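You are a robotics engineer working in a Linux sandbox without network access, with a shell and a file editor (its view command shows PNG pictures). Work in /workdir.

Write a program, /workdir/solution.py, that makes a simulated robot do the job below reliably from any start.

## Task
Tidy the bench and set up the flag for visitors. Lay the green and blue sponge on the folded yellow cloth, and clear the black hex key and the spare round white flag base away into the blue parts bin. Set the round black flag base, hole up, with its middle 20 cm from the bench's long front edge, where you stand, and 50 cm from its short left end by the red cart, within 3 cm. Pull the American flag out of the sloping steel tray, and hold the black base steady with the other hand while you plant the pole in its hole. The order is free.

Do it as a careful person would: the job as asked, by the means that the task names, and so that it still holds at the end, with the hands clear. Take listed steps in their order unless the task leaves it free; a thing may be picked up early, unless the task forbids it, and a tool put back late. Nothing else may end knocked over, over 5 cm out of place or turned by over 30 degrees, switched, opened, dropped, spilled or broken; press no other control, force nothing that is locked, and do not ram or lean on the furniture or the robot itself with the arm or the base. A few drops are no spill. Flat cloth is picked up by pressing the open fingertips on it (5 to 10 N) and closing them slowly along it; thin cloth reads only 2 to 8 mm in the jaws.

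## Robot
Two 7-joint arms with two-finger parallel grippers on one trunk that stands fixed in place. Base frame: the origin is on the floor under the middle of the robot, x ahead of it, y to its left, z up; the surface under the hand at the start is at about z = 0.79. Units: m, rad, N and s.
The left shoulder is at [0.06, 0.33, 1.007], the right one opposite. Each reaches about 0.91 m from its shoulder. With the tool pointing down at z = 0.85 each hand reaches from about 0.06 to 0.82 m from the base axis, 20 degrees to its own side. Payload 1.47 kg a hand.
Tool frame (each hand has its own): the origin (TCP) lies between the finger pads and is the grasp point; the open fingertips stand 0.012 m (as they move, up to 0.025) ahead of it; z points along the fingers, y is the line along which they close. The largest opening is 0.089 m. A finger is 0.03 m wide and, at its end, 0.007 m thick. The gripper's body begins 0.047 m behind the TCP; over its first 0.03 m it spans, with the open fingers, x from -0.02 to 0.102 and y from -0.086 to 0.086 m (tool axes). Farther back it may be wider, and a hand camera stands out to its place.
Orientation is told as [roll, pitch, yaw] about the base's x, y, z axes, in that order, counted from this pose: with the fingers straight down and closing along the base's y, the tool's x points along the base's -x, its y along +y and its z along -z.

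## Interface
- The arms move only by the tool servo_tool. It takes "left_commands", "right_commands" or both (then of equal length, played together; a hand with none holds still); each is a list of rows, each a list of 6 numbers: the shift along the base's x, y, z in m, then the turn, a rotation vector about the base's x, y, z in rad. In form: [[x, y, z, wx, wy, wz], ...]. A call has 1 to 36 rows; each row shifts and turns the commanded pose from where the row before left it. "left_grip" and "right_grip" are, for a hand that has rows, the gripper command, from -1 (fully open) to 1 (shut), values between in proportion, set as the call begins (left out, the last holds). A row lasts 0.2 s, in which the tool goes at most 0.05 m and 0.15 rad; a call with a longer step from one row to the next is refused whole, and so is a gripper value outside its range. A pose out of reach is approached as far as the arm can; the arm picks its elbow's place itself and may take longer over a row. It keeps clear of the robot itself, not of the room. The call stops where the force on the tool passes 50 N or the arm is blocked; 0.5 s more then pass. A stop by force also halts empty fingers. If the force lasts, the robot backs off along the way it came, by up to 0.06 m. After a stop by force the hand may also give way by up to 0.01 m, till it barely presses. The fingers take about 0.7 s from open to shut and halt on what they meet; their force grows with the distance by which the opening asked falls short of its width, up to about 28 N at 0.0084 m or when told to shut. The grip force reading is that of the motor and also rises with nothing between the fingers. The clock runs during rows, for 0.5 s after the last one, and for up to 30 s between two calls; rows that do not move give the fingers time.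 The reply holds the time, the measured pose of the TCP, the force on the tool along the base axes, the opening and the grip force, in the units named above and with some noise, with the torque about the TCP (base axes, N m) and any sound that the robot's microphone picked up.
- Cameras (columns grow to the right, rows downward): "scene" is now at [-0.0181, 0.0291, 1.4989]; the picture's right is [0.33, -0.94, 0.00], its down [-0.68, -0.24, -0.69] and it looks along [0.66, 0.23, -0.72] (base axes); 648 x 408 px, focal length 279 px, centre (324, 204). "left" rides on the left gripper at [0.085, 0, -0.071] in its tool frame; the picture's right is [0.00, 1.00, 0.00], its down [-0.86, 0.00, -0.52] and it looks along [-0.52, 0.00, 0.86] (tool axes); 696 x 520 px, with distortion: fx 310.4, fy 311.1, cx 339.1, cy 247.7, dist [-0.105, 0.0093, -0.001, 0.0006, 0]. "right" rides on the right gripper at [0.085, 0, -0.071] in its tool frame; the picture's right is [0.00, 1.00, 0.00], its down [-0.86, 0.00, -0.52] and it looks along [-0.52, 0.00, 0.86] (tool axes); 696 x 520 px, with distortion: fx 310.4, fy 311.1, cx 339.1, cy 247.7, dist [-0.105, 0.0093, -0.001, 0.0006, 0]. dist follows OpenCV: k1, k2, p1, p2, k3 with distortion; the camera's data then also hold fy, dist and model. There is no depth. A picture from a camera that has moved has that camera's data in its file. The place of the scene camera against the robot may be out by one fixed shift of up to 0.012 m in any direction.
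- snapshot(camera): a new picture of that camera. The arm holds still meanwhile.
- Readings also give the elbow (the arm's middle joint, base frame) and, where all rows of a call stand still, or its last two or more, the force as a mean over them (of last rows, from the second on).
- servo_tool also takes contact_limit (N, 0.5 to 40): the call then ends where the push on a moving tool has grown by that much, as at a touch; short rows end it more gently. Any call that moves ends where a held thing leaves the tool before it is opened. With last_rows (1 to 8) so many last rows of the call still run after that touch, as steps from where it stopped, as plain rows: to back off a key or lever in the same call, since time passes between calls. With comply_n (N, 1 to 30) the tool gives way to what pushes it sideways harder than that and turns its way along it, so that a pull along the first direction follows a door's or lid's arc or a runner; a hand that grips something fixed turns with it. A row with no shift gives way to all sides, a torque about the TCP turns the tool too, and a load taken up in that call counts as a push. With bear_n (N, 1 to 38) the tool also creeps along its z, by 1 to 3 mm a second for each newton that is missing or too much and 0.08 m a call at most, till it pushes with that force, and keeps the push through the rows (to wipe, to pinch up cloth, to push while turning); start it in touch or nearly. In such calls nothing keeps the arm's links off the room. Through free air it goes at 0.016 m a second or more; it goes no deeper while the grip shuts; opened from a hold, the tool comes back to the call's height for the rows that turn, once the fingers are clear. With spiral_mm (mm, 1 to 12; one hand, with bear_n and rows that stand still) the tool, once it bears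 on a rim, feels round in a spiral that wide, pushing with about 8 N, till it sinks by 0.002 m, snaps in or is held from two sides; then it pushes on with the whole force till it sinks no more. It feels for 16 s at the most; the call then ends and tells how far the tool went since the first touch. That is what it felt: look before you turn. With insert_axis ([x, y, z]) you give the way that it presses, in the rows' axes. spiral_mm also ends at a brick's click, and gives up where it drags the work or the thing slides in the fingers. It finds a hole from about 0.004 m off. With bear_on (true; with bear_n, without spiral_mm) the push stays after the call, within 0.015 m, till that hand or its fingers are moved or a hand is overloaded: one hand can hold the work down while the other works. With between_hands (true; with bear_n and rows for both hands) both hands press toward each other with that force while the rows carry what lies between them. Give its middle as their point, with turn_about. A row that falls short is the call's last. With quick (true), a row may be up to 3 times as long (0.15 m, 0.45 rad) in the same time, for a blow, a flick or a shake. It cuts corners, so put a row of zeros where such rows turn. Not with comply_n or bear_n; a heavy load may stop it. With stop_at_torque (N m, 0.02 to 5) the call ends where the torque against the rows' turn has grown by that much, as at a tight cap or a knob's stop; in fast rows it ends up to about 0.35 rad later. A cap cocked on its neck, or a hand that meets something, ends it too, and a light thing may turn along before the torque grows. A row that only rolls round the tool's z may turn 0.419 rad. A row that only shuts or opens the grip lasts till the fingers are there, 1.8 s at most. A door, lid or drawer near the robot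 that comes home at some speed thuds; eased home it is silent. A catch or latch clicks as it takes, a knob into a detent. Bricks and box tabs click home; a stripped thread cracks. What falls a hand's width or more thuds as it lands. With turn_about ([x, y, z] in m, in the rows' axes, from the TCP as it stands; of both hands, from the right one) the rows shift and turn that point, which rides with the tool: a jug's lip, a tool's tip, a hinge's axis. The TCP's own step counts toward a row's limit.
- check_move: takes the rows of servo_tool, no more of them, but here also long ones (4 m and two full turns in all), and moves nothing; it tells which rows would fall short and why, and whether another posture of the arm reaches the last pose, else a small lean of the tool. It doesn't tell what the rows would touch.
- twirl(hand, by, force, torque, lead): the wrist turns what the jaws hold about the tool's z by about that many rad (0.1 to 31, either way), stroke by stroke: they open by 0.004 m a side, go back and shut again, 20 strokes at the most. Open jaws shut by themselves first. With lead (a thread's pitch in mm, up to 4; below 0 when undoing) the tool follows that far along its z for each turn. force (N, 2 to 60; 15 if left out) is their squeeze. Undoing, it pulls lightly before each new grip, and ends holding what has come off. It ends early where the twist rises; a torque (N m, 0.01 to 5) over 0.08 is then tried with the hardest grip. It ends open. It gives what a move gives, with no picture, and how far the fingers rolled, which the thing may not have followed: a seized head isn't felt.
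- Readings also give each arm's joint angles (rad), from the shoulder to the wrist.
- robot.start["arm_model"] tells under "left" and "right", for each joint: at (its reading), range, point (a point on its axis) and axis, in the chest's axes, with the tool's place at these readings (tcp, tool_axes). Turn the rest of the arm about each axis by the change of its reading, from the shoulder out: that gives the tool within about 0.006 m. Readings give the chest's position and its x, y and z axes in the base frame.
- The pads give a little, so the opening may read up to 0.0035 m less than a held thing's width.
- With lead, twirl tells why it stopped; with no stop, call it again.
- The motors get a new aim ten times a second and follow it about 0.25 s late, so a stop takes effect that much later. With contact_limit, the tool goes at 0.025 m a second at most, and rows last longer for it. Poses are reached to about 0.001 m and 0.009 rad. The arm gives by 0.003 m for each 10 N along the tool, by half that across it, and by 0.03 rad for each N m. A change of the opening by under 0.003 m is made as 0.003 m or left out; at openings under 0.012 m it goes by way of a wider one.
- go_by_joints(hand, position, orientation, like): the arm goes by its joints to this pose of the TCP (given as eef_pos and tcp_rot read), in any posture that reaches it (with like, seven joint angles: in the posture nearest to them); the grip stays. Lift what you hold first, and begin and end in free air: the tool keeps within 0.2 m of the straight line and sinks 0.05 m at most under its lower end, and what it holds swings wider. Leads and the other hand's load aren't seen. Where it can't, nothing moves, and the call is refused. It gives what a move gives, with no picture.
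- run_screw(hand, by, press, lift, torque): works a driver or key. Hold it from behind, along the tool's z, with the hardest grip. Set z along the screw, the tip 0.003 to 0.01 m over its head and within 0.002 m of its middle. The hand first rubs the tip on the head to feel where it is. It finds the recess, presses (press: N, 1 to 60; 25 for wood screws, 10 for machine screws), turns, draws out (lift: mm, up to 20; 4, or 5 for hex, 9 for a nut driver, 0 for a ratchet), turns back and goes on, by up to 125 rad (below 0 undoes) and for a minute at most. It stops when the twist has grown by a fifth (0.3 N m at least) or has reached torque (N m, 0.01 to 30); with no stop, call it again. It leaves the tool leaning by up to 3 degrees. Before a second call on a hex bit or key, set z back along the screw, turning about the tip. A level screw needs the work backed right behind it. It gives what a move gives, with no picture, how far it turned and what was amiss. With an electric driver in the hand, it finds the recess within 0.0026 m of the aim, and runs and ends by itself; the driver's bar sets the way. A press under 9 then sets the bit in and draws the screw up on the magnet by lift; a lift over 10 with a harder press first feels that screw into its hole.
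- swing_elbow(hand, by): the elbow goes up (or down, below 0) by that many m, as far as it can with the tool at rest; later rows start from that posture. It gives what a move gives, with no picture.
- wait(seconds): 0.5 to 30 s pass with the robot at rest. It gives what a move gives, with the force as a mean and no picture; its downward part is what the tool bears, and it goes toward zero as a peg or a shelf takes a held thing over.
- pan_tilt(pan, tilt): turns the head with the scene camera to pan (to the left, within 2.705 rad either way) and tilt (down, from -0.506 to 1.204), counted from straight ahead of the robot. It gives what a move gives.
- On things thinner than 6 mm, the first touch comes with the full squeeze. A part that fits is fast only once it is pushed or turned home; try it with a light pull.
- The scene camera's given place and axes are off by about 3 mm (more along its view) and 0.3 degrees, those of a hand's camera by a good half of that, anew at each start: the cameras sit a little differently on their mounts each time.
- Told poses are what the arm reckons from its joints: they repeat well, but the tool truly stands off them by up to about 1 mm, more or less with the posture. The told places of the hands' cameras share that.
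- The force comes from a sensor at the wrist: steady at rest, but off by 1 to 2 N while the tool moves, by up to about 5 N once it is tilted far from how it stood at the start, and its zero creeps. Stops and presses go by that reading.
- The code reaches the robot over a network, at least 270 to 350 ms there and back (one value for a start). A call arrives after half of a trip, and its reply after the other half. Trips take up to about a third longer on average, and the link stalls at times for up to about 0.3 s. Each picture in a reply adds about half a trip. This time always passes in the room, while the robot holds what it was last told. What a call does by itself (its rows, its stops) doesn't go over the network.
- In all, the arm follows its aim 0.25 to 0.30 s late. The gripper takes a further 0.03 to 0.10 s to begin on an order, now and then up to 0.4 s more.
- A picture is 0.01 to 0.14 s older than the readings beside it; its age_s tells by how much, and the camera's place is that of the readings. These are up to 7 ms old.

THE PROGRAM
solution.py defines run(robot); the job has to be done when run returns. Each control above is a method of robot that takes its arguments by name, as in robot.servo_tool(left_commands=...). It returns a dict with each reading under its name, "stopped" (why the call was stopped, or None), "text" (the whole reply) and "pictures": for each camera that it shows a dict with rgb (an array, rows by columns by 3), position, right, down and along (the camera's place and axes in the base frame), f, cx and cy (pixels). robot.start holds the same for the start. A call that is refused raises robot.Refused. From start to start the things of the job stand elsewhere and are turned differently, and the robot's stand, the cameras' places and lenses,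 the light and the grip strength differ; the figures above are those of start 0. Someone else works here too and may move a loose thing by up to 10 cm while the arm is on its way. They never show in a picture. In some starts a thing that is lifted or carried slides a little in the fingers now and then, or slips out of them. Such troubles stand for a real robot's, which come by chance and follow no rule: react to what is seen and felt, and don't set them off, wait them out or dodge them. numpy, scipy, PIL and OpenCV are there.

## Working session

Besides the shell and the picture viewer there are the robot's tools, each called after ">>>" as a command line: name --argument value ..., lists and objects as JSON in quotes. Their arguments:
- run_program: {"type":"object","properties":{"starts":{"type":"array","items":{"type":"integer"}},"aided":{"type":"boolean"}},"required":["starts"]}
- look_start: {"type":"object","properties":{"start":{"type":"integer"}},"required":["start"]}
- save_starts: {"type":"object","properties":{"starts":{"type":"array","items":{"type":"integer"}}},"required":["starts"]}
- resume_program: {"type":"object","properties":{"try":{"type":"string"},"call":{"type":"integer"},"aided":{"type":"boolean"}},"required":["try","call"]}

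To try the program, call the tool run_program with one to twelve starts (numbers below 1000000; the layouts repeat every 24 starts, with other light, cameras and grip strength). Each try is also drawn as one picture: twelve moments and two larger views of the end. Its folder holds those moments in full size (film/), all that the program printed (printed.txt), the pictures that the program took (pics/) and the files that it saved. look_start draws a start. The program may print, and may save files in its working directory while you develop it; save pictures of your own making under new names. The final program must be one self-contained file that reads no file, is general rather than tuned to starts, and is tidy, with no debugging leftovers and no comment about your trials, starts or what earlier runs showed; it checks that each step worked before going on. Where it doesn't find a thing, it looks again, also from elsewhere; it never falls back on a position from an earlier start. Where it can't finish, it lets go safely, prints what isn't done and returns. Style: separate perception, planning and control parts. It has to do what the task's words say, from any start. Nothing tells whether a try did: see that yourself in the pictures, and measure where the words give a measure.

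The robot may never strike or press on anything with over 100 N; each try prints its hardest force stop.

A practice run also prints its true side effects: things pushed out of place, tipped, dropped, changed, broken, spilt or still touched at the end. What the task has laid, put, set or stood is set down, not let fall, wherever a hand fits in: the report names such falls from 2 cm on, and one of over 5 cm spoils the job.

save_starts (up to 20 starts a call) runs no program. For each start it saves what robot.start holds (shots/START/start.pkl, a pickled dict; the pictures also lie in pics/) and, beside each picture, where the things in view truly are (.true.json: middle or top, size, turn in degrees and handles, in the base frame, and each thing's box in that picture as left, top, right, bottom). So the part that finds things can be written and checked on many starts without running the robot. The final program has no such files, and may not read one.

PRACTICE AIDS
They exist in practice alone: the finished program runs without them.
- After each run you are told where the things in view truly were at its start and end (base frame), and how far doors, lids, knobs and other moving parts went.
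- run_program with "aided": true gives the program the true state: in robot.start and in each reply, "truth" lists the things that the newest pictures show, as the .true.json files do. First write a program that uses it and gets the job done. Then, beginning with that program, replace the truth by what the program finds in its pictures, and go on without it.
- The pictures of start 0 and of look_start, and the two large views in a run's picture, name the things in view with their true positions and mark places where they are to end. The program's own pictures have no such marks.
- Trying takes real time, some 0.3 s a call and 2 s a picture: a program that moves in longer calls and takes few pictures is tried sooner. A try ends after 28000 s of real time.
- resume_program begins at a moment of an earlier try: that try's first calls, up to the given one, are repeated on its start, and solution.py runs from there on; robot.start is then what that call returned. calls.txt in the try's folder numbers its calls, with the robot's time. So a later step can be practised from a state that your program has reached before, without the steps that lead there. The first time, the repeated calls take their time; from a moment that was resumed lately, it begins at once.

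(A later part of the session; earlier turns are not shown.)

```bash
cd /workdir; sed -n 1,330p src/p3_planning.py
```

```text
# ======================================================================================
# Planning
# ======================================================================================

FULL_STRETCH = 0.722


class Arm:
    """Kinematics of one arm, for many postures at once."""

    def __init__(self, start, side):
        model = start["arm_model"][side]
        chest, axes = np.array(start["chest position"]), np.array(start["chest axes"])
        self.side = side
        self.rest = np.array(model["at"])
        self.low, self.high = np.array(model["range"]).T
        self.points = np.array(model["point"]) @ axes + chest
        self.axes = unit(np.array(model["axis"]) @ axes)
        self.cross = np.cross(np.eye(3), self.axes[:, None, :])
        self.tcp = np.array(model["tcp"]) @ axes + chest
        self.tool = Rotation.from_matrix((np.array(model["tool_axes"]) @ axes).T).as_matrix()
        self.shoulder, upper, elbow, wrist = self.points[1:5]
        forearm = self.axes[4] * np.sign(self.axes[4] @ (elbow - wrist))
        flange = self.tcp + self.tool[:, 2] * ((wrist - self.tcp) @ self.tool[:, 2])
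        hull = [(1, (self.shoulder + upper) / 2, 0.115), (2, upper, 0.08), (2, elbow, 0.115)]
        hull += [(3, wrist + forearm * d, r) for d, r in
                 ((0.30, 0.10), (0.24, 0.07), (0.18, 0.06), (0.12, 0.065), (0.06, 0.08))]
        hull += [(4, wrist, 0.088), (5, (wrist + flange) / 2 + self.tool[:, 2] * 0.02, 0.062),
                 (5, flange, 0.055), (5, flange + self.tool[:, 2] * 0.04, 0.047)]
        self.hull_links, self.hull_points, self.hull_radii = (np.array(part) for part in zip(*hull))

    def links(self, q):
        rotation, shift = np.tile(np.eye(3), (len(q), 1, 1)), np.zeros((len(q), 3))
        rotations, shifts = [], []
        for i, k in enumerate(self.cross):
            angle = (q[:, i] - self.rest[i])[:, None, None]
            joint = np.eye(3) + np.sin(angle) * k + (1 - np.cos(angle)) * (k @ k)
            shift = shift + np.einsum("nij,nj->ni", rotation, self.points[i] - joint @ self.points[i])
            rotation = rotation @ joint
            rotations.append(rotation)
            shifts.append(shift)
        return np.stack(rotations, 1), np.stack(shifts, 1)

    def pose(self, q):
        rotations, shifts = self.links(np.atleast_2d(q))
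        return rotations[:, 6] @ self.tcp + shifts[:, 6], rotations[:, 6] @ self.tool

    def jacobian(self, q):
        rotations, shifts = self.links(q)
        point = rotations[:, 6] @ self.tcp + shifts[:, 6]
        axes = np.einsum("nkij,kj->nki", rotations, self.axes)
        pivots = np.einsum("nkij,kj->nki", rotations, self.points) + shifts
        columns = np.concatenate([np.cross(axes, point[:, None] - pivots), axes], 2)
        return point, rotations[:, 6] @ self.tool, columns.transpose(0, 2, 1)

    def spheres(self, q):
        rotations, shifts = self.links(np.atleast_2d(q))
        centres = np.einsum("nkij,kj->nki", rotations[:, self.hull_links], self.hull_points)
        centres += shifts[:, self.hull_links]
        return np.concatenate([centres, np.broadcast_to(self.hull_radii[:, None], (*centres.shape[:2], 1))], 2)

    def solve(self, points, axes, seeds, steps=12, free_roll=False):
        """Postures near the seeds that reach the poses, and which of them do."""
        q = np.array(seeds, float)
        for _ in range(steps):
            point, rotation, jacobian = self.jacobian(q)
            error = np.c_[points - point, turn_between(rotation, axes)]
            damped = jacobian @ jacobian.transpose(0, 2, 1) + 2e-4 * np.eye(6)
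            change = np.einsum("nji,nj->ni", jacobian, np.linalg.solve(damped, error[..., None])[..., 0])
            q += change * np.minimum(1, 0.35 / (np.abs(change).max(1, keepdims=True) + 1e-9))
            q[:, :6] = np.clip(q[:, :6], self.low[:6], self.high[:6])
        if free_roll:
            q[:, 6] = wrap(q[:, 6])
        inside = np.minimum(q - self.low, self.high - q).min(1) > 0.06
        return q, inside & (np.linalg.norm(error, axis=1) < 0.001)

    def seeds(self, points, axes, swivel):
        """Elbow-up postures that point toward the poses, the elbow swung aside by swivel."""
        to = points - self.shoulder
        q = np.tile([0.0, 0.2, -swivel, 1.5, 0.0, 1.1, 0.0], (len(points), 1))
        q[:, 0] = np.arctan2(to[:, 1], to[:, 0]) * self.axes[0, 2] + 0.7 * swivel
        _, rotation, jacobian = self.jacobian(q)
        tilt = np.array([align(a, b) for a, b in zip(rotation[:, :, 2], axes[:, :, 2])])
        roll = np.einsum("ni,ni->n", turn_between(tilt @ rotation, axes),
                         np.einsum("nij,nj->ni", tilt, jacobian[:, 3:, 6]))
        q[:, 6] = roll
        return q

    def stretch(self, points, axes):
        """How far from the shoulder the wrist would be at these poses."""
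        return np.linalg.norm(points - 0.247 * axes[..., 2] - self.shoulder, axis=-1)

    def strain(self, q):
        """Cost of postures near a joint's end, near a singularity or with the elbow swung far."""
        room = np.minimum(q - self.low, self.high - q)
        agility = np.linalg.svd(self.jacobian(q)[2], compute_uv=False)[:, -1]
        return (4 * np.maximum(0.35 - room, 0).sum(1) + 30 * np.maximum(0.07 - agility, 0)
                + 0.15 * np.abs(q[:, 2]) + 0.04 * np.abs(q[:, 4]) + 0.02 * np.abs(q[:, 6]))


class Room:
    """Obstacles: convex solids, as their half spaces, and spheres."""

    def __init__(self, solids, spheres):
        most = max(len(planes) for planes in solids)
        self.planes = np.array([np.resize(planes, (most, 4)) for planes in solids], np.float32)
        self.spheres = np.reshape(spheres, (-1, 4)).astype(np.float32)

    def gaps(self, spheres):
        """For each set of spheres, the least gap to any obstacle."""
        gaps = []
        for chunk in np.array_split(spheres.astype(np.float32), 1 + len(spheres) // 100):
            centres = chunk[..., :3].reshape(-1, 3)
            heights = centres @ self.planes[..., :3].reshape(-1, 3).T + self.planes[..., 3].ravel()
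            nearest = heights.reshape(len(centres), len(self.planes), -1).max(2).min(1)
            if len(self.spheres):
                squares = ((centres ** 2).sum(1)[:, None] + (self.spheres[:, :3] ** 2).sum(1)
                           - 2 * centres @ self.spheres[:, :3].T)
                nearest = np.minimum(nearest, (np.sqrt(np.abs(squares)) - self.spheres[:, 3]).min(1))
            gaps.append((nearest.reshape(chunk.shape[:2]) - chunk[..., 3]).min(1))
        return np.concatenate(gaps)

    def blocks(self, eyes, target):
        """Which lines of sight to the target an obstacle cuts."""
        along = np.linspace(0.1, 0.9, 25)[None, :, None]
        line = eyes[:, None] + along * (target - eyes[:, None])
        return self.gaps(np.concatenate([line, np.full((*line.shape[:2], 1), 0.004)], 2)) < 0


@dataclass
class Hand:
    """How a hand is set: its opening, and the spheres of what it holds in the tool's frame."""
    opening: float
    load: np.ndarray = field(default_factory=lambda: np.zeros((0, 4)))

    def spheres(self, points, axes):
        """The palm's spheres, the fingers' and the load's, at many poses."""
        def placed(local):
            centres = np.einsum("nij,kj->nki", axes, local[:, :3]) + points[:, None]
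            return np.concatenate([centres, np.broadcast_to(local[:, 3:], (*centres.shape[:2], 1))], 2)
        return placed(palm_spheres(self.opening)), placed(np.vstack([finger_spheres(self.opening), self.load]))

    def gaps(self, room, points, axes, working=False):
        """Least gap at each pose. At work, the fingers and the load may be down on the bench."""
        palm, ends = self.spheres(points, axes)
        everything = np.concatenate([palm, ends], 1)
        low = palm if working else everything
        return np.minimum(room.gaps(everything), (low[..., 2] - low[..., 3]).min(1) - BENCH_Z)


def whole_arm(arm, hand, joints, point, axes):
    """The spheres of an arm with its hand and load."""
    palm, ends = hand.spheres(point[None], axes[None])
    return np.vstack([arm.spheres(joints)[0], palm[0], ends[0]])


@dataclass
class Stance:
    """A working pose of a hand, the way back from it, and the posture at the end of that way."""
    point: np.ndarray
    axes: np.ndarray
    back: np.ndarray
    cost: float = 0.0
    target: object = None
    working_joints: np.ndarray = None
    joints: np.ndarray = None

    def is_like(self, other):
        return np.abs(self.axes - other.axes).max() < 0.12 and np.abs(self.point - other.point).max() < 0.012


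def crowding(gaps, wanted):
    return 3 * (np.maximum(wanted - gaps, 0) / wanted) ** 2


def settle(arm, hand, room, options, thorough=False, near=None, keep=90):
    """The options that the arm can take without touching anything, the best first.
    With a posture `near`, those count as better that the joints reach from there by a short way."""
    if not options:
        return []
    points, axes, backs, costs = (np.array([getattr(o, k) for o in options]) for k in ("point", "axes", "back", "cost"))
    gaps = np.min([hand.gaps(room, points + t * backs, axes, True) for t in (0, 0.15, 0.3, 0.5, 0.75)], 0)
    gaps = np.minimum(gaps, hand.gaps(room, points + backs, axes) - 0.005)
    stretch = arm.stretch(points, axes)
    costs = costs + crowding(gaps, 0.02)
    usable = np.flatnonzero((gaps > 0.001) & (stretch < FULL_STRETCH))
    usable = usable[np.argsort((costs + 25 * np.maximum(stretch - 0.68, 0))[usable])]
    stances = []
    for first in range(0, min(len(usable), 4 * keep), keep):
        batch = usable[first:first + keep]
        seeds = [arm.seeds(points[batch], axes[batch], swivel) for swivel in (0.0, 0.7, -0.7, 1.4)]
        if near is not None:
            seeds += [np.tile(near + twist * np.array([0, 0, 0, 0, 1, 0, -1]), (len(batch), 1)) for twist in (0, -1, 1)]
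        index = np.tile(batch, len(seeds))
        working, good = arm.solve(points[index], axes[index], np.vstack(seeds), 25, free_roll=True)
        index, working = index[good], working[good]
        if not len(index):
            continue
        middle, good = arm.solve(points[index] + backs[index] / 2, axes[index], working, 8)
        above, also = arm.solve(points[index] + backs[index], axes[index], middle, 8)
        link_gaps = np.min([room.gaps(arm.spheres(q)[:, 1:]) for q in (working, middle, above)], 0)
        total = costs[index] + np.maximum(arm.strain(working), arm.strain(above)) + crowding(link_gaps, 0.03)
        if near is not None:
            total += 0.7 * np.abs(above - near).max(1)
        for k in np.flatnonzero(good & also & (link_gaps > 0)):
            stances.append(replace(options[index[k]], cost=total[k], working_joints=working[k], joints=above[k]))
        if stances and not thorough and min(s.cost for s in stances) < costs[batch].max() + 0.5:
            break
    return sorted(stances, key=lambda stance: stance.cost)


def distinct(stances):
    """The first of each group of stances that are much alike."""
    kept = []
    for stance in stances:
        if not any(stance.is_like(other) for other in kept):
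            kept.append(stance)
    return kept


def parking_joints(arm):
    """A posture in which the hand waits high up, out to its own side."""
    outward = np.sign(arm.shoulder[1])
    points = np.array([arm.shoulder + (0.27, 0.24 * outward, 0.15)])
    axes = tool_axes(np.pi + 0.7 * outward)[None]
    return arm.solve(points, axes, arm.seeds(points, axes, 0.0), 30, free_roll=True)[0][0]


def posture_gaps(arm, hand, room, q):
    links = arm.spheres(q)[:, 1:]
    link_gaps = np.minimum(room.gaps(links), (links[..., 2] - links[..., 3]).min(1) - BENCH_Z)
    return np.minimum(link_gaps + 0.01, hand.gaps(room, *arm.pose(q)))


def find_path(arm, hand, room, start, goal):
    """Postures from start to goal between which the joints may run straight; None if there are none."""
    ends = posture_gaps(arm, hand, room, np.array([start, goal]))

    def free(a, b, gap_a, gap_b, margin):
        count = 3 + int(np.abs(b - a).max() / 0.025)
        q = np.linspace(a, b, count)
        points = arm.pose(q)[0]
        run = np.r_[0, np.cumsum(np.linalg.norm(np.diff(points, axis=0), axis=1))]
        wanted = np.minimum(margin, np.minimum(gap_a - 0.003 + 0.1 * run, gap_b - 0.003 + 0.1 * run[::-1]))
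        return bool(np.all(posture_gaps(arm, hand, room, q) >= wanted))

    def waypoints(scatter):
        blends = np.linspace(start, goal, 5)
        if scatter:
            blends = np.repeat(blends, 3, 0) + np.random.default_rng(0).normal(0, scatter, (15, 7))
        points, axes = arm.pose(blends)
        inward = unit((arm.shoulder - points) * (1, 1, 0))
        shifts = list(itertools.product((0.0, 0.07, 0.16, 0.3), (0.0, 0.1, 0.22)))
        targets = np.vstack([points + UP * rise + inward * pull for rise, pull in shifts])
        q, good = arm.solve(targets, np.tile(axes, (len(shifts), 1, 1)), np.tile(blends, (len(shifts), 1)), 20)
        return q[good]

    def search(nodes, margin):
        gaps = np.r_[ends, posture_gaps(arm, hand, room, nodes)] if len(nodes) else ends
        nodes = np.vstack([start, goal, nodes])
        usable = [i for i in range(1, len(nodes)) if i == 1 or gaps[i] > margin]
        weights = np.array([1, 1, 0.5, 0.8, 0.3, 0.4, 0.2])
        spans = np.linalg.norm((nodes[:, None] - nodes[None]) * weights, axis=2) + 0.3
        queue = [(spans[0, i] + spans[i, 1] * (i != 1), spans[0, i], i, (0,)) for i in usable]
        heapq.heapify(queue)
        reached = {0}
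        for _ in range(600):
            while queue and queue[0][2] in reached:
                heapq.heappop(queue)
            if not queue:
                break
            _, length, i, trail = heapq.heappop(queue)
            if not free(nodes[trail[-1]], nodes[i], gaps[trail[-1]], gaps[i], margin):
                continue
            if i == 1:
                return [nodes[k] for k in trail + (1,)]
            reached.add(i)
            for k in usable:
                if k not in reached:
                    cost = length + spans[i, k]
                    heapq.heappush(queue, (cost + spans[k, 1] * (k != 1), cost, k, trail + (i,)))
        return None

    if free(start, goal, *ends, 0.035):
        return [start, goal]
    for scatter, margin in ((0, 0.035), (0, 0.02), (0.35, 0.015)):
        path = search(waypoints(scatter), margin)
        if path:
            return path
    return None


def split_path(arm, path):
    """The same path in hops along which the tool keeps near a straight line."""
    hops = []
    for a, b in zip(path, path[1:]):
        points = arm.pose(np.linspace(a, b, 15))[0]
        stray = np.linalg.norm(points - np.linspace(points[0], points[-1], 15), axis=1).max()
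        if stray > 0.12 or points[:, 2].min() < points[[0, -1], 2].min() - 0.03:
            hops += split_path(arm, [a, (a + b) / 2, b])
        else:
            hops.append(b)
    return hops


def cheapest_way(costs, first, is_last):
    """The cheapest chain of neighbouring cells through a grid of costs; None if there is none."""
    open_cells = {cell: cost for cell, cost in np.ndenumerate(costs) if np.isfinite(cost) and cell != first}
    queue = [(0.0, (first,))]
    while queue:
        total, trail = heapq.heappop(queue)
        if len(trail) > 1 and is_last(trail[-1]):
            return trail[1:]
        for cell in itertools.product(*((i - 1, i, i + 1) for i in trail[-1])):
            if cell in open_cells:
                length = sum(a != b for a, b in zip(cell, trail[-1])) ** 0.5
                heapq.heappush(queue, (total + open_cells.pop(cell) + length, trail + (cell,)))
    return None


def low_route(arm, hand, room, bench, start, setting, floor):
    """Points and axes that take a load from the start to over a setting, round or over what stands between,
    close above the bench and away from its edges. At the height `floor` the load would rest on the bench."""
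    (point, axes), cell, middle = start, 0.015, 7
    run, spin = (setting.point - point) * (1, 1, 0), turn_between(axes, setting.axes)
    shares = np.linspace(0, 1, 2 + int(max(np.linalg.norm(run) / cell, np.linalg.norm(spin) / 0.1)))
    asides, rises = np.arange(-middle, middle + 1) * cell, np.arange(2, 10) * cell
    points = (np.r_[point[:2], floor] + shares[:, None, None, None] * run
              + asides[:, None, None] * np.cross(UP, unit(run + 1e-9)) + rises[:, None] * UP)
    turned = np.broadcast_to((turn(shares[:, None] * spin) @ axes)[:, None, None], (*points.shape, 3))
```

```bash
cd /workdir; sed -n 331,607p src/p3_planning.py; cat src/p4_control.py
```

```text
    gaps = hand.gaps(room, points.reshape(-1, 3), turned.reshape(-1, 3, 3), True).reshape(points.shape[:3])
    stretch = arm.stretch(points, turned)
    costs = (20 * rises + 2 * np.abs(asides[:, None]) + crowding(gaps, 0.025) + 3 * ~on_top(bench, points, 0.05)
             + 40 * np.maximum(stretch - 0.69, 0))
    tight = gaps < np.minimum(0.008, 0.15 * np.linalg.norm(points - point, axis=-1) - 0.002)
    costs[tight | (stretch > FULL_STRETCH)] = np.inf
    first = (0, middle, max(int(round((point[2] - floor - rises[0]) / cell)), -1))
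    cells = cheapest_way(costs, first, lambda c: c[:2] == (len(shares) - 1, middle)
                         and points[c][2] > setting.point[2] + 0.025)
    return cells and (np.array([points[c] for c in cells]), np.array([turned[c] for c in cells]))


def can_follow(arm, room, joints, points, axes):
    """Whether the arm, from a posture, can take its tool through these poses with its links in the clear."""
    postures = [joints]
    for point, turned in zip(points, axes):
        (posture,), (good,) = arm.solve(point[None], turned[None], postures[-1][None], 6)
        if not good:
            return False
        postures.append(posture)
    dev_log("route ends at", postures[-1].round(2))  #DEV
    return room.gaps(arm.spheres(np.array(postures))[:, 1:]).min() > 0


def way_up(hand, room, point, axes, height):
    """The shift that raises a hand by a height, slanting where something is over or beside it."""
    ways = height * (UP + np.vstack([np.zeros(3), ring(0.7, 0, 8)]))
    gaps = np.min([hand.gaps(room, point + t * ways, np.tile(axes, (len(ways), 1, 1)), True) - 0.01 * t
                   for t in (0.2, 0.4, 0.7, 1)], 0)
    return ways[np.argmax(np.minimum(gaps, 0.003))]


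def pinch(spot, floor, yaw, pitch, roll, width, opening):
    """The pose that shuts the fingertips on `spot`, their lowest corner at the height `floor`."""
    axes = tool_axes(yaw, pitch, roll)
    corners = np.vstack([box((-0.015, 0.015), (-w / 2 - 0.006, w / 2 + 0.006), (fingertip(w),))
                         for w in (width, opening)])
    anchor = axes @ (0.007 * np.clip(pitch / 0.3, -1, 1), 0, fingertip(width) - 0.005)
    return np.r_[spot[:2] - anchor[:2], floor - (corners @ axes.T)[:, 2].min()], axes


def ways_back(axes, rise):
    """Straight up, or at some cost slanting away as the hand leans."""
    lean = -axes[:, 2] * (1, 1, 0)
    return [(UP * rise, 0.0)] + ([((UP + 1.3 * lean) * rise, 0.1)] if np.linalg.norm(lean) > 0.15 else [])


def pinch_options(spots, floor, yaws, pitches, rolls, width, opening):
    """Stances for each spot (with its cost) and each way of holding the hand; the first pitch is best."""
    options = []
    for (spot, cost), yaw, pitch, roll in itertools.product(spots, yaws, np.radians(pitches), np.radians(rolls)):
        point, axes = pinch(spot, floor, yaw, pitch, roll, width, opening)
        cost += 1.2 * abs(abs(pitch) - np.radians(abs(pitches[0]))) + 0.5 * max(-pitch, 0) + 5 * abs(roll)
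        options += [Stance(point, axes, back, cost + extra) for back, extra in ways_back(axes, 0.11)]
    return options


@dataclass
class Jaws:
    """The openings with which a thing is met, squeezed and let go, and the most that it reads when held."""
    meet: float
    squeeze: float
    release: float
    widest: float


def jaws_for(name, place):
    if name == "sponge":
        width = place.form[1]
        return Jaws(width + 0.024, 0.55 * width, width + 0.016, width + 0.005)
    return Jaws(0.026, 0.0, 0.018, 0.009) if name in THIN else Jaws(0.05, 0.0, 0.04, 0.03)


def grasp_options(name, place):
    """The stances in which a thing can be taken."""
    z, opening = place.point[2], jaws_for(name, place).meet
    both_ways = (place.yaw, place.yaw + np.pi)
    if name == "sponge":
        length, width, height = place.form
        spots = [(place.to_base((s * length, 0, 0)), 2.5 * abs(s)) for s in (0, -0.17, 0.17)]
        return pinch_options(spots, z + max(0.003, height - 0.03), both_ways,
                             (0, 15, 30, 42, -15, -30, -42), (0, -9, 9, -18, 18), width - 0.01, opening)
    if name in THIN:
        spots = [(place.to_base((s, 0, 0)), 20 * abs(s - 0.008)) for s in (0.008, -0.006, 0.02, -0.02)]
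        return pinch_options(spots, z + 0.001, both_ways, (22, 0, 32, 42, -22, -32, -42), (0,), KEY_THICK, opening)
    return pinch_options([(place.point, 0.0)], z + 0.012, np.arange(24) * np.pi / 12,
                         (0, 12, 24, 36, -12, -24), (0,), 0.024, opening)


def load_spheres(name, place):
    """Spheres that fill a thing where it lies."""
    if name == "sponge":
        size = np.array(place.form)
        radius = size.min() / 2
        axes = [np.linspace(-s / 2 + radius, s / 2 - radius, int(round(s / radius)) - 1) for s in size]
        local = box(*axes) + UP * size[2] / 2
    elif name == "key":
        radius = 0.004
        local = np.array([(a, 0, 0.003) for a in np.linspace(-1, 1, 8) * (KEY_LONG / 2 - 0.002)]
                         + [(KEY_LONG / 2, place.form * b, 0.003) for b in (0.016, KEY_SHORT - 0.003)])
    elif name == "flag":
        radius = 0.004
        local = box(np.linspace(0, POLE_LENGTH, 24) - POLE_GRIP, (0,), (0.003,))
    else:
        radius = 0.005
        local = ring(DISC_RADIUS - radius, 0.004, 12)
    return np.c_[place.to_base(local), np.full(len(local), radius)]


@dataclass
class Hold:
    """A thing in a hand: where it lay, and the pose in which it was taken."""
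    name: str
    place: Place
    point: np.ndarray
    axes: np.ndarray

    def spheres(self):
        spheres = load_spheres(self.name, self.place)
        return np.c_[(spheres[:, :3] - self.point) @ self.axes, spheres[:, 3]]

    def setting_options(self, targets):
        """Stances that put the thing, as level as it lay, at each place (with its cost)."""
        options = []
        for target, cost in targets:
            spin = turn(UP * (target.yaw - self.place.yaw))
            point = target.point + spin @ (self.point - self.place.point)
            options.append(Stance(point, spin @ self.axes, UP * 0.12, cost, target))
        return options


def spots_near(point, reach, cost):
    """The point itself, and at a cost others round it; each with every turn."""
    spots = [(point, 0.0)] + [(point + step, cost) for step in ring(reach, 0, 4)]
    return [(Place(spot, yaw), extra) for spot, extra in spots for yaw in np.arange(18) * np.pi / 9]


def spots_in_bin(name, bin_place):
    if name == "key":
        return [(Place(bin_place.to_base((0.004 + s, 0, z)), bin_place.yaw + flip), 40 * abs(s) + cost)
                for s in (0, -0.006, 0.006) for flip in (0, np.pi)
                for z, cost in ((0.005, 0.0), (0.011, 0.3), (0.017, 0.6), (0.024, 1.4), (0.034, 5.0), (0.048, 7.0))]
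    return [(Place(bin_place.to_base((0.004 + s, 0, 0.012)), bin_place.yaw + yaw), 10 * abs(s))
            for s in (0, -0.015, 0.015) for yaw in np.arange(24) * np.pi / 12]


def clear_spots(bench, room, middle):
    """The roomiest spots on the bench near the given middle, each with every turn."""
    points = bench.to_base(box(np.arange(0.08, 0.36, 0.03), np.arange(-0.75, -0.2, 0.03), (0,)))
    gaps = room.gaps(np.c_[points + UP * 0.004, np.zeros(len(points))][:, None])
    costs = 20 * np.maximum(0.11 - gaps, 0) + 3 * np.abs(points[:, 1]) + np.linalg.norm(points - middle, axis=1)
    return [(Place(points[i], yaw), costs[i]) for i in np.argsort(costs)[:6] for yaw in np.arange(12) * np.pi / 6]


def follow_thing(name, stance, before, after):
    """A stance carried along with the thing that it is meant for; None if that has moved far."""
    period = {"flag": 2 * np.pi, "white": 1e-6, "black": 1e-6}.get(name, np.pi)
    angle = wrap(after.yaw - before.yaw, period)
    if after.distance(before) > 0.014 or abs(angle) > 0.25:
        return None
    spin = turn(UP * angle)
    return replace(stance, point=after.point + spin @ (stance.point - before.point), axes=spin @ stance.axes)


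POLE_OPENING, BASE_OPENING = 0.034, 0.046
HOVER = 0.06
SLANT = np.radians(48)


def pole_outlooks(pole):
    """The bearings, each with its pitches, from which a standing or a lying pole is looked at."""
    if pole.axis[2] > 0.7:
        return [(bearing, (54, 45, 62)) for bearing in (-0.75, -0.1, 0.35, -1.05, -0.4, 0.6, 1.2)]
    yaw = np.arctan2(pole.axis[1], pole.axis[0])
    return [(yaw + aside, (15, 28)) for aside in (np.pi / 2, -np.pi / 2)] + [(yaw, (0, -15)), (yaw + np.pi, (0, -15))]


def pole_options(pole):
    """Stances that take the bare pole at a slant, the camera below the hand."""
    options = []
    for bearing, slant, (distance, cost) in itertools.product(np.radians(np.arange(-60, 61, 15)), (48, 56),
                                                              ((POLE_GRIP, 0.0), (POLE_GRIP + 0.012, 0.3))):
        axes = align(UP, pole.axis) @ tool_axes(bearing, np.radians(slant))
        options.append(Stance(pole.at(distance) - 0.011 * axes[:, 2], axes, -0.07 * unit(axes[:, 2] * (1, 1, 0.5)),
                              cost + 0.6 * abs(bearing + 0.15) + 0.02 * (slant - 48)))
    return options


def lifting_options(place, slope=0.0):
    """Stances that take the lying pole so that it sits in the hand as one from the tray does."""
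    spots = [(place.to_base((s, 0, 0)), 30 * abs(s)) for s in (0, -0.015, 0.015)]
    pitches = np.degrees(slope) - np.array([42, 34, 27])
    return pinch_options(spots, place.point[2] + 0.001, [place.yaw], pitches, (0,), KEY_THICK, 0.026)


def as_lying(held):
    """The hold with which a flag that is in the hand is laid down."""
    place = Place(UP * BENCH_Z, form=1 if held.fly[1] > 0 else -1)
    grasp = lifting_options(place)[0]
    return Hold("flag", place, grasp.point, grasp.axes)


def sits_well(held):
    """Whether a pole, given in the tool's frame, can be planted as it is held."""
    return 0.55 < np.arccos(-held.axis[2]) < 1.2 and 0.075 < np.linalg.norm(held.tip) < 0.15


def waiting_options(arm):
    """Stances in which a hand waits with the flag upright, out to its own side."""
    return [Stance(arm.shoulder + (0.5, 0.2 * np.sign(arm.shoulder[1]), 0.17), tool_axes(bearing, SLANT), np.zeros(3))
            for bearing in np.radians(np.arange(-20, 81, 20))]


def steadying_options(place):
    """Stances that hold a base's boss from the side with the fingertips, leaving the hole free."""
    options = []
    for bearing in np.radians(np.arange(20, 171, 10)):
        point = place.point + UP * 0.047 - 0.003 * heading(bearing)
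        options += [Stance(point, tool_axes(bearing, np.radians(47)), UP * 0.08 - reach * heading(bearing), cost, bearing)
                    for reach, cost in ((0.055, 0.0), (0.03, 0.5))]
    return options


def planting_options(held, axes, place, opposite, room):
    """Stances with the held pole upright on the floor of the base's hole, well apart from the other hand.
    Those count as better from whose way back the hand's camera sees the base."""
    upright = align(axes @ held.axis, UP) @ axes
    upright = turn(-UP * np.arctan2(upright[1, 2], upright[0, 2])) @ upright
    options = []
    for apart in np.radians(np.arange(90, 151, 10)):
        bearing = opposite - apart
        turned = turn(UP * bearing) @ upright
        point = place.point + UP * (BOSS_HEIGHT - HOLE_DEPTH) - turned @ held.tip
        back = UP * (HOLE_DEPTH + HOVER) - 0.085 * heading(bearing)
        eye = point + back + tool_axes(bearing, SLANT) @ CAMERA_AT
        rim = [place.point - DISC_RADIUS * heading(bearing + aside) for aside in (-1.4, -0.7, 0, 0.7, 1.4)]
        hidden = np.mean([room.blocks(eye[None], spot) for spot in rim])
        options.append(Stance(point, turned, back, 2 * abs(apart - np.radians(120)) + 2 * hidden))
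    return options


def base_outlook(planting, place, slant):
    """The pose, as high as a planting's way back and at no greater slant, from which the camera sees the base."""
    bearing = np.arctan2(planting.axes[1, 2], planting.axes[0, 2])
    axes = turn(heading(bearing + np.pi / 2) * max(np.arccos(-planting.axes[2, 2]) - slant, 0)) @ planting.axes
    eye = axes @ CAMERA_AT
    distance = (planting.point + planting.back + eye - place.point)[2] / -axes[2, 2]
    return place.point - distance * axes[:, 2] - eye, axes


class HoleGuess:
    """Where the hole may be, about a first estimate, given the spots at which the pole didn't go in."""

    def __init__(self, spread=0.001, play=0.0006):
        steps = np.arange(-20, 21) * 0.0002
        self.spots = box(steps, steps, (0,))[:, :2]
        self.odds = np.exp(-np.linalg.norm(self.spots, axis=1) / spread)
        self.play = play

    def rule_out(self, spot):
        self.odds *= 1 - 0.85 * np.exp(-(np.linalg.norm(self.spots - spot, axis=1) / self.play) ** 4)

    def best(self):
        side = int(np.sqrt(len(self.odds)))
        return self.spots[np.argmax(cv2.GaussianBlur(self.odds.reshape(side, side), (0, 0), 2))]


def viewing_options(target, distance, bearings, pitches, room):
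    """Stances from which the hand's camera sees a point just past the fingertips; the first pitch is best."""
    sight = unit((-0.36, 0, 0.93))
    options = []
    for yaw, pitch, reach in itertools.product(bearings, np.radians(pitches), (1, 0.75)):
        axes = tool_axes(yaw, pitch)
        point = target - axes @ (CAMERA_AT + sight * distance * reach)
        options.append(Stance(point, axes, np.zeros(3), 0.8 * abs(pitch - np.radians(pitches[0])) + 1 - reach))
    eyes = np.array([o.point + o.axes @ CAMERA_AT for o in options])
    return [o for o, hidden in zip(options, room.blocks(eyes, target + UP * 0.04)) if not hidden]
# ======================================================================================
# Control
# ======================================================================================

class Mishap(Exception):
    """A step did not end as it should."""


class Refusal(Mishap):
    """The robot would not make a move."""


class Slip(Mishap):
    """A hand lost what it held."""


class Skew(Mishap):
    """The pole doesn't sit in the hand as it should."""


class Body:
    """The robot's controls, with its latest readings and what each hand holds."""

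    def __init__(self, robot):
        self.robot, self.readings = robot, robot.start
        self.arms = {side: Arm(robot.start, side) for side in SIDES}
        self.holds = dict.fromkeys(SIDES)

    def call(self, control, **arguments):
        """Runs one of the robot's controls, and checks that what was held is still held."""
        try:
            reply = getattr(self.robot, control)(**arguments)
        except self.robot.Refused as refusal:
            dev_log("REFUSED", control, refusal)  #DEV
            raise Refusal(f"a move was refused ({refusal})") from refusal
        if "left_eef_pos" in reply:
            self.readings = reply
        dev_call(self, control, arguments, reply)  #DEV
        for side in SIDES:
            if self.holds[side] and not self.grips(side):
                self.holds[side] = None
                raise Slip(f"the {side} hand lost what it held")
        return reply

    def reading(self, side, name):
        return np.array(self.readings[f"{side}_{name}"], float)

    def joints(self, side):
        return self.reading(side, "joint angles")

    def width(self, side):
        return float(self.reading(side, "width"))

    def grips(self, side):
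        return self.width(side) > 0.0015 and self.reading(side, "grip_force") > 1.5

    def pose(self, side):
        axes = Rotation.from_euler("xyz", self.reading(side, "tcp_rot")).as_matrix() @ TOOL_DOWN
        return self.reading(side, "eef_pos"), axes

    def hand(self, side):
        hold = self.holds[side]
        return Hand(self.width(side), hold.spheres()) if hold else Hand(self.width(side))

    def spheres(self, side):
        return whole_arm(self.arms[side], self.hand(side), self.joints(side), *self.pose(side))

    def own_hand(self, camera):
        """Spheres of the hand on which a camera rides."""
        opening = self.width(camera)
        return carry(np.vstack([finger_spheres(opening), palm_spheres(opening)[:-2]]), *self.pose(camera))

    def in_the_way(self, camera):
        """Spheres of the robot that may hide things from a camera."""
        spheres = [self.own_hand(side) if side == camera else self.spheres(side) for side in SIDES]
        return np.vstack(spheres) + (0, 0, 0, 0.003)

    def picture(self, camera):
        return self.call("snapshot", camera=camera)["pictures"][camera]

    def trace(self, side, points, axes, step, limit=None):
        """Moves the tool straight from pose to pose; with a limit, only till it touches. True if it got through."""
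        poses, rows = [self.pose(side), *zip(points, axes)], []
        for (start, start_axes), (end, end_axes) in zip(poses, poses[1:]):
            shift, spin = end - start, turn_between(start_axes, end_axes)
            count = int(np.ceil(max(np.linalg.norm(shift) / step, np.linalg.norm(spin) / 0.07, 1)))
            rows += [(np.r_[shift, spin] / count).tolist()] * count
        guard = {} if limit is None else {"contact_limit": limit}
        return not any(self.call("servo_tool", **{f"{side}_commands": rows[i:i + 36]}, **guard)["stopped"]
                       for i in range(0, len(rows), 36))

    def glide(self, side, point, axes=None, step=0.03, limit=None):
        return self.trace(side, [point], [self.pose(side)[1] if axes is None else axes], step, limit)

    def shift(self, side, by, **how):
        return self.glide(side, self.pose(side)[0] + by, **how)

    def grip(self, side, opening):
        """Drives the fingers toward an opening."""
        command = float(np.clip(1 - 2 * opening / FULL_OPENING, -1, 1))
        self.call("servo_tool", **{f"{side}_commands": [[0.0] * 6] * 4, f"{side}_grip": command})

    def let_go(self, side, opening):
        self.holds[side] = None
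        self.grip(side, opening)

    def hop(self, side, joints):
        """Goes to a posture by the joints; where that is refused, in halves and at last by the tool."""
        (point,), (axes,) = self.arms[side].pose(joints)
        angles = Rotation.from_matrix(axes @ TOOL_DOWN).as_euler("xyz")
        try:
            arrived = not self.call("go_by_joints", hand=side, position=point.tolist(),
                                    orientation=angles.tolist(), like=joints.tolist())["stopped"]
        except Refusal:
            if np.abs(joints - self.joints(side)).max() > 0.3:
                self.hop(side, (joints + self.joints(side)) / 2)
                return self.hop(side, joints)
            arrived = self.glide(side, point, axes, step=0.015)
        if not arrived or np.abs(self.joints(side) - joints).max() > 0.5:
            raise Mishap(f"the {side} arm did not get where it was sent")
        return None

    def follow(self, side, path):
        """Goes through the postures of a path."""
        for joints in split_path(self.arms[side], path):
            self.hop(side, joints)
```

```bash
cd /workdir; sed -n 1,350p src/p5_job.py
```

```text
# ======================================================================================
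# The job
# ======================================================================================

WORDS = {"sponge": "the sponge", "cloth": "the cloth", "bin": "the parts bin", "key": "the hex key",
         "white": "the white base", "black": "the black base", "flag": "the flag"}
TASKS = {"sponge": "laying the sponge on the cloth", "key": "putting the hex key in the bin",
         "white": "putting the white base in the bin", "black": "setting the black base in its place",
         "flag": "planting the flag"}
RESTS_ON = {"sponge": ("cloth",), "key": (), "white": ("key",), "black": (), "flag": ()}
LOOKOUTS = ((0.42, -0.68), (0.28, -0.28), (0.22, -0.58), (0.50, -0.42), (0.38, -0.10), (0.15, -0.85))
ALL_ROUND = np.arange(12) * np.pi / 6


def other(side):
    return SIDES[1 - SIDES.index(side)]


class Worker:
    """Looking and getting about."""

    def __init__(self, robot):
        self.body = Body(robot)
        self.scene = None
        self.start = robot.start
        self.failed = []

    def free_hands(self):
        return [side for side in SIDES if self.body.holds[side] is None]

    def balanced(self, view):
        return view.balance(lambda points: on_top(self.scene.bench, points, 0.01))

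    def view(self, camera, picture=None):
        """A view of the bench, without what the robot, its load and the tray hide."""
        view = View(picture or self.body.picture(camera), self.body.in_the_way(camera), self.scene.tray)
        hold = self.body.holds[camera]
        if hold:
            margin = 0.003 if isinstance(hold, Pole) else 0.008
            view.hide(carry(hold.spheres(), *self.body.pose(camera)) + (0, 0, 0, margin))
        return self.balanced(view)

    def room(self, side, without=(), alone=False):
        spheres = np.zeros((0, 4)) if alone else self.body.spheres(other(side)) + (0, 0, 0, 0.005)
        return Room(self.scene.solids(without), spheres)

    def stances(self, side, hand, room, options, **how):
        """The options that can be taken, the best first; those like a failed one count as worse."""
        options = [replace(o, cost=o.cost + 1.5 * sum(o.is_like(f) for f in self.failed)) for o in options]
        return settle(self.body.arms[side], hand, room, options, **how)

    def travel(self, side, joints):
        arm, now = self.body.arms[side], self.body.joints(side)
        points, axes = arm.pose(np.array([now, joints]))
        if (np.abs(joints - now).max() < 0.2 and np.linalg.norm(points[0] - points[1]) < 0.002
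                and np.abs(axes[0] - axes[1]).max() < 0.01):
            return
        path = find_path(arm, self.body.hand(side), self.room(side), now, joints)
        if path is None:
            raise Mishap(f"there is no free way for the {side} arm")
        self.body.follow(side, path)

    def rise(self, side):
        """Takes a hand that is down at the bench up into free air."""
        point, axes = self.body.pose(side)
        height = BENCH_Z + 0.14 - point[2]
        if height > 0.015:
            self.body.shift(side, way_up(self.body.hand(side), self.room(side), point, axes, height), step=0.005, limit=6)

    def park(self, side):
        self.travel(side, parking_joints(self.body.arms[side]))

    def aim(self, target, sides, bearings=ALL_ROUND, pitches=(-8, 10, 30, 50), distance=0.36):
        """Brings one of the hands' cameras to bear on a point. Tells which, or None if none can."""
        choices = []
        for side in sides:
            options = viewing_options(target, distance, bearings, pitches, self.room(side, ("flag",), True))
            choices += [(stance.cost + 0.15 * np.abs(stance.joints - self.body.joints(side)).max(), side, stance)
                        for stance in self.stances(side, self.body.hand(side), self.room(side, alone=True), options)]
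        if not choices:
            return None
        _, side, stance = min(choices, key=lambda choice: choice[0])
        self.park(other(side))
        self.travel(side, stance.joints)
        return side

    def notice(self, names, views, area=None):
        """Updates the places of those of the things that the views show, and names them."""
        seen = []
        for name in FINDERS:
            if name in names:
                place = self.scene.find(name, views, area)
                dev_seen(self, name, place)  #DEV
                if place:
                    self.scene.places[name] = place
                    seen.append(name)
        return seen

    def review_supports(self, view):
        """Updates the places of the cloth and the bin, if a view shows them whole or shows them gone."""
        for name in SUPPORTS.keys() & self.scene.places.keys():
            place = self.scene.find(name, [view], around(self.scene.places[name].point, 0.17))
            if place and (place.quality > 0.9 or self.scene.is_gone(name, view)):
                dev_seen(self, name, place)  #DEV
                self.scene.places[name] = place

    def search(self, name, near=None):
        """Looks for a thing near a point, then all over the bench and from several sides."""
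        self.scene.places.pop(name, None)
        targets = ([] if near is None else [near]) + [self.scene.bench.to_base((*spot, 0)) for spot in LOOKOUTS]
        for bearings, target in itertools.product((ALL_ROUND, (0.9, 1.4), (-0.9, -1.4)), targets):
            side = self.aim(target, self.free_hands(), bearings)
            if side:
                view = self.view(side)
                self.review_supports(view)
                if self.notice([name], [view]):
                    return
        raise Mishap(f"{WORDS[name]} was not found")

    def bench_from(self, pictures):
        views = [View(picture, self.body.in_the_way(camera)) for camera, picture in pictures.items()]
        return find_bench([view.balance(lambda p: (np.abs(p[..., 0] - 0.56) < 0.14) & (np.abs(p[..., 1]) < 0.4))
                           for view in views])

    def survey(self):
        """Finds the bench and what is on it."""
        pictures = {side: self.start["pictures"][side] for side in SIDES}
        bench = self.bench_from(pictures)
        for pan in (0.5, 0.1, 0.9):
            if bench is None:
                self.body.call("pan_tilt", pan=pan, tilt=0.95)
                bench = self.bench_from({camera: self.body.picture(camera) for camera in ("scene", *SIDES)})
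        if bench is None:
            raise Mishap("the bench was not found")
        self.scene = Scene(bench)
        dev_bench(self)  #DEV
        self.notice(ON_BENCH, [self.view(side, picture) for side, picture in pictures.items()])
        for side in sorted(SIDES, key=lambda s: -abs(self.body.pose(s)[0][1])):
            self.park(side)
        for spot in LOOKOUTS[:2]:
            missing = [name for name in ON_BENCH if name not in self.scene.places]
            side = missing and self.aim(bench.to_base((*spot, 0)), SIDES)
            if side:
                self.notice(missing, [self.view(side)])


class Tidier(Worker):
    """Taking things and setting them down."""

    def targets(self, name):
        if HOMES[name] is None:
            return spots_near(self.scene.goal(), 0.012, 1.0)
        home = self.scene.places[HOMES[name]]
        if name == "sponge":
            return spots_near(home.point + UP * CLOTH[2], 0.015, 0.5)
        return spots_in_bin(name, home)

    def free_spots(self, name):
        """Roomy spots for a thing; the flag's heavy end has to point away from the bench's front edge."""
        spots = clear_spots(self.scene.bench, self.room("left", (name,), True), self.scene.goal())
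        return [(spot, cost) for spot, cost in spots if name != "flag" or np.cos(spot.yaw - self.scene.bench.yaw) > -0.1]

    def settings(self, side, hold, targets, joints):
        """The stances that set a load down at the targets; those far from the posture `joints` count as worse."""
        hand = Hand(jaws_for(hold.name, hold.place).release, hold.spheres())
        room = self.room(side, (hold.name, *RESTS_ON[hold.name]), True)
        return sorted((replace(setting, cost=setting.cost + 0.2 * np.abs(setting.working_joints - joints).max())
                       for setting in self.stances(side, hand, room, hold.setting_options(targets))),
                      key=lambda setting: setting.cost)

    def choose(self, name, targets):
        """The cost, the hand and the grasp with which a thing is best brought to one of the targets."""
        place = self.scene.places[name]
        hand, options = Hand(jaws_for(name, place).meet), grasp_options(name, place)
        plans = []
        for side in self.free_hands():
            for grasp in distinct(self.stances(side, hand, self.room(side, (name,), True), options, thorough=True))[:24]:
                if plans and grasp.cost + 0.3 > min(plan[0] for plan in plans):
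                    break
                settings = self.settings(side, Hold(name, place, grasp.point, grasp.axes), targets, grasp.working_joints)
                if settings:
                    plans.append((grasp.cost + settings[0].cost, side, grasp))
        return min(plans, key=lambda plan: plan[0], default=None)

    def plan_move(self, name, may_relay):
        """The hand and the grasp for a thing, and whether it goes by way of a free spot; None if there are none."""
        direct = self.choose(name, self.targets(name))
        if may_relay and (direct is None or direct[0] > 5.5):
            relay = self.choose(name, self.free_spots(name))
            if relay and (direct is None or relay[0] + 2 < direct[0]):
                return *relay[1:], True
        return direct and (*direct[1:], False)

    def check_place(self, side, name, stance):
        """Looks at the thing that a stance is meant for. Gives the stance, corrected, or None if it has moved."""
        planned, view = self.scene.places[name], self.view(side)
        if self.notice([name], [view], around(planned.point, 0.05 if name == "sponge" else 0.03)):
            return follow_thing(name, stance, planned, self.scene.places[name])
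        if not self.scene.is_gone(name, view):
            return stance
        if not self.notice([name], [view]):
            self.search(name, planned.point)
        return None

    def take(self, side, name, grasp):
        """Picks a thing up. False if it is no longer where the grasp was planned."""
        body, jaws = self.body, jaws_for(name, self.scene.places[name])
        self.park(other(side))
        body.grip(side, jaws.meet)
        self.travel(side, grasp.joints)
        grasp = self.check_place(side, name, grasp)
        if grasp is None:
            return False
        body.glide(side, grasp.point + grasp.back, grasp.axes)
        down = body.glide(side, grasp.point + UP * 0.005 * (name in THIN), step=0.004, limit=4)
        if down and not self.scene.is_gone(name, self.view(side)):
            if name in THIN:
                body.glide(side, grasp.point - UP * 0.005, step=0.001, limit=3)
                body.shift(side, -UP * 0.0012)
            body.grip(side, jaws.squeeze)
            if body.grips(side) and body.width(side) < jaws.widest:
                body.holds[side] = Hold(name, self.scene.places.pop(name), *body.pose(side))
                body.shift(side, grasp.back * 0.012 / grasp.back[2], step=0.004)
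                return True
            body.grip(side, jaws.meet)
        self.failed.append(grasp)
        body.glide(side, grasp.point + grasp.back)
        if not self.notice([name], [self.view(side)]):
            self.search(name, grasp.point)
        return False

    def carry(self, side, targets):
        """Takes what a hand holds to over one of the targets, low above the bench where it can. Tells the setting."""
        body, arm, hold = self.body, self.body.arms[side], self.body.holds[side]
        settings = self.settings(side, hold, targets, body.joints(side))
        if not settings:
            raise Mishap(f"there is no room to set {WORDS[hold.name]} down")
        self.park(other(side))
        room, floor = self.room(side), hold.point[2] - hold.place.point[2] + BENCH_Z
        for setting in distinct(settings)[:6] if body.pose(side)[0][2] < floor + 0.13 else ():
            route = setting.cost < settings[0].cost + 1.5 and low_route(
                arm, body.hand(side), room, self.scene.bench, body.pose(side), setting, floor)
            dev_log("route", route and np.round((route[0][:, 2] - floor) * 100).astype(int))  #DEV
            if route and can_follow(arm, self.room(side, ("trunk",)), body.joints(side), *route):
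                dev_plan(hold.name + " low", side, setting)  #DEV
                if body.trace(side, *route, 0.011) and np.linalg.norm(body.pose(side)[0] - route[0][-1]) < 0.008:
                    dev_log("arrived at", body.joints(side).round(2))  #DEV
                    return setting
                break
        dev_plan(hold.name + " HIGH", side, settings[0])  #DEV
        self.rise(side)
        self.travel(side, settings[0].joints)
        return settings[0]

    def lower(self, side, setting):
        """Lowers what a hand holds till it rests, and lets go. False if it meets something on the way."""
        body, hold = self.body, self.body.holds[side]
        body.glide(side, np.r_[setting.point[:2], body.pose(side)[0][2]], setting.axes)
        if body.glide(side, setting.point + UP * 0.025, step=0.004, limit=4):
            body.glide(side, setting.point - UP * 0.006, step=0.0015, limit=2.5)
        height = body.pose(side)[0][2] - setting.point[2]
        dev_log("set down at", round(height, 4))  #DEV
        if height < 0.021:
            body.let_go(side, jaws_for(hold.name, hold.place).release)
            body.shift(side, UP * 0.03, step=0.01)
        body.glide(side, setting.point + setting.back)
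        return body.holds[side] is None

    def put(self, side, relay):
        """Sets down what a hand holds, where it belongs or on a free spot, and looks where it lies."""
        hold = self.body.holds[side]
        name, home = hold.name, None if relay else HOMES[hold.name]
        for _ in range(4):
            setting = self.carry(side, self.free_spots(name) if relay else self.targets(name))
            if home is None or not self.scene.is_gone(home, self.view(side)):
                if self.lower(side, setting):
                    return self.check_setting(side, hold, setting.target, home)
                self.failed.append(setting)
            if home:
                self.rise(side)
                self.search(home, setting.target.point)
        raise Mishap(f"{WORDS[name]} could not be set down")

    def check_setting(self, side, hold, target, home):
        """Finds a thing that was just let go. Low in the bin it may be out of sight."""
        view = self.view(side)
        stayed = home is None or not self.scene.is_gone(home, view)
        if not stayed:
            self.search(home, target.point)
        if stayed and self.notice([hold.name], [view], around(target.point, 0.06)):
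            return
        if stayed and home == "bin":
            self.scene.places[hold.name] = replace(target, form=hold.place.form)
        else:
            self.search(hold.name, target.point)

    def clear_hands(self):
        """After a mishap: sets down what is held and raises the hands off the bench."""
        for side in SIDES:
            if isinstance(self.body.holds[side], Hold):
                self.put(side, relay=True)
            if self.body.holds[side] is None and self.body.width(side) < 0.01:
                self.body.grip(side, 0.02)
            self.rise(side)

    def bring(self, name):
        """Brings a thing to where it belongs, even if it is moved or slips. If it fell there, it is set down anew."""
        last_seen, fell, relays, dead_ends = None, False, 0, 0
        for tries in range(10):
            for needed in filter(None, (HOMES[name], name)):
                if needed not in self.scene.places:
                    self.search(needed, last_seen)
            home = self.scene.is_home(name)
            wanted = fell or not self.scene.is_home(name, neatly=tries < 3)
            plan = wanted and self.plan_move(name, relays < 2 and not home)
            if home and not plan:
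                return
            if not plan:
                dead_ends += 1
                if dead_ends > 1:
                    raise Mishap(f"no hand can get at {WORDS[name]}")
                self.search(name, self.scene.places[name].point)
                continue
            (side, grasp, relay), fell = plan, False
            dev_plan(name, side, grasp, relay)  #DEV
            try:
                if self.take(side, name, grasp):
                    relays += relay
                    self.put(side, relay)
            except Mishap as mishap:
                print(f"With {WORDS[name]}: {mishap}.")
                last_seen, fell = np.r_[self.body.pose(side)[0][:2], BENCH_Z], isinstance(mishap, Slip)
                self.failed.append(grasp)
                self.clear_hands()
        raise Mishap("too many tries failed")


class Planter(Tidier):
    """Taking the flag with the left hand, and planting it while the right one holds the base."""

    def __init__(self, robot):
        super().__init__(robot)
        self.flag_left_tray = False

    def park(self, side):
        if isinstance(self.body.holds[side], Pole):
            for stance in self.stances(side, self.body.hand(side), self.room(side, alone=True),
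                                       waiting_options(self.body.arms[side]), near=self.body.joints(side))[:1]:
                return self.travel(side, stance.joints)
        return super().park(side)
```

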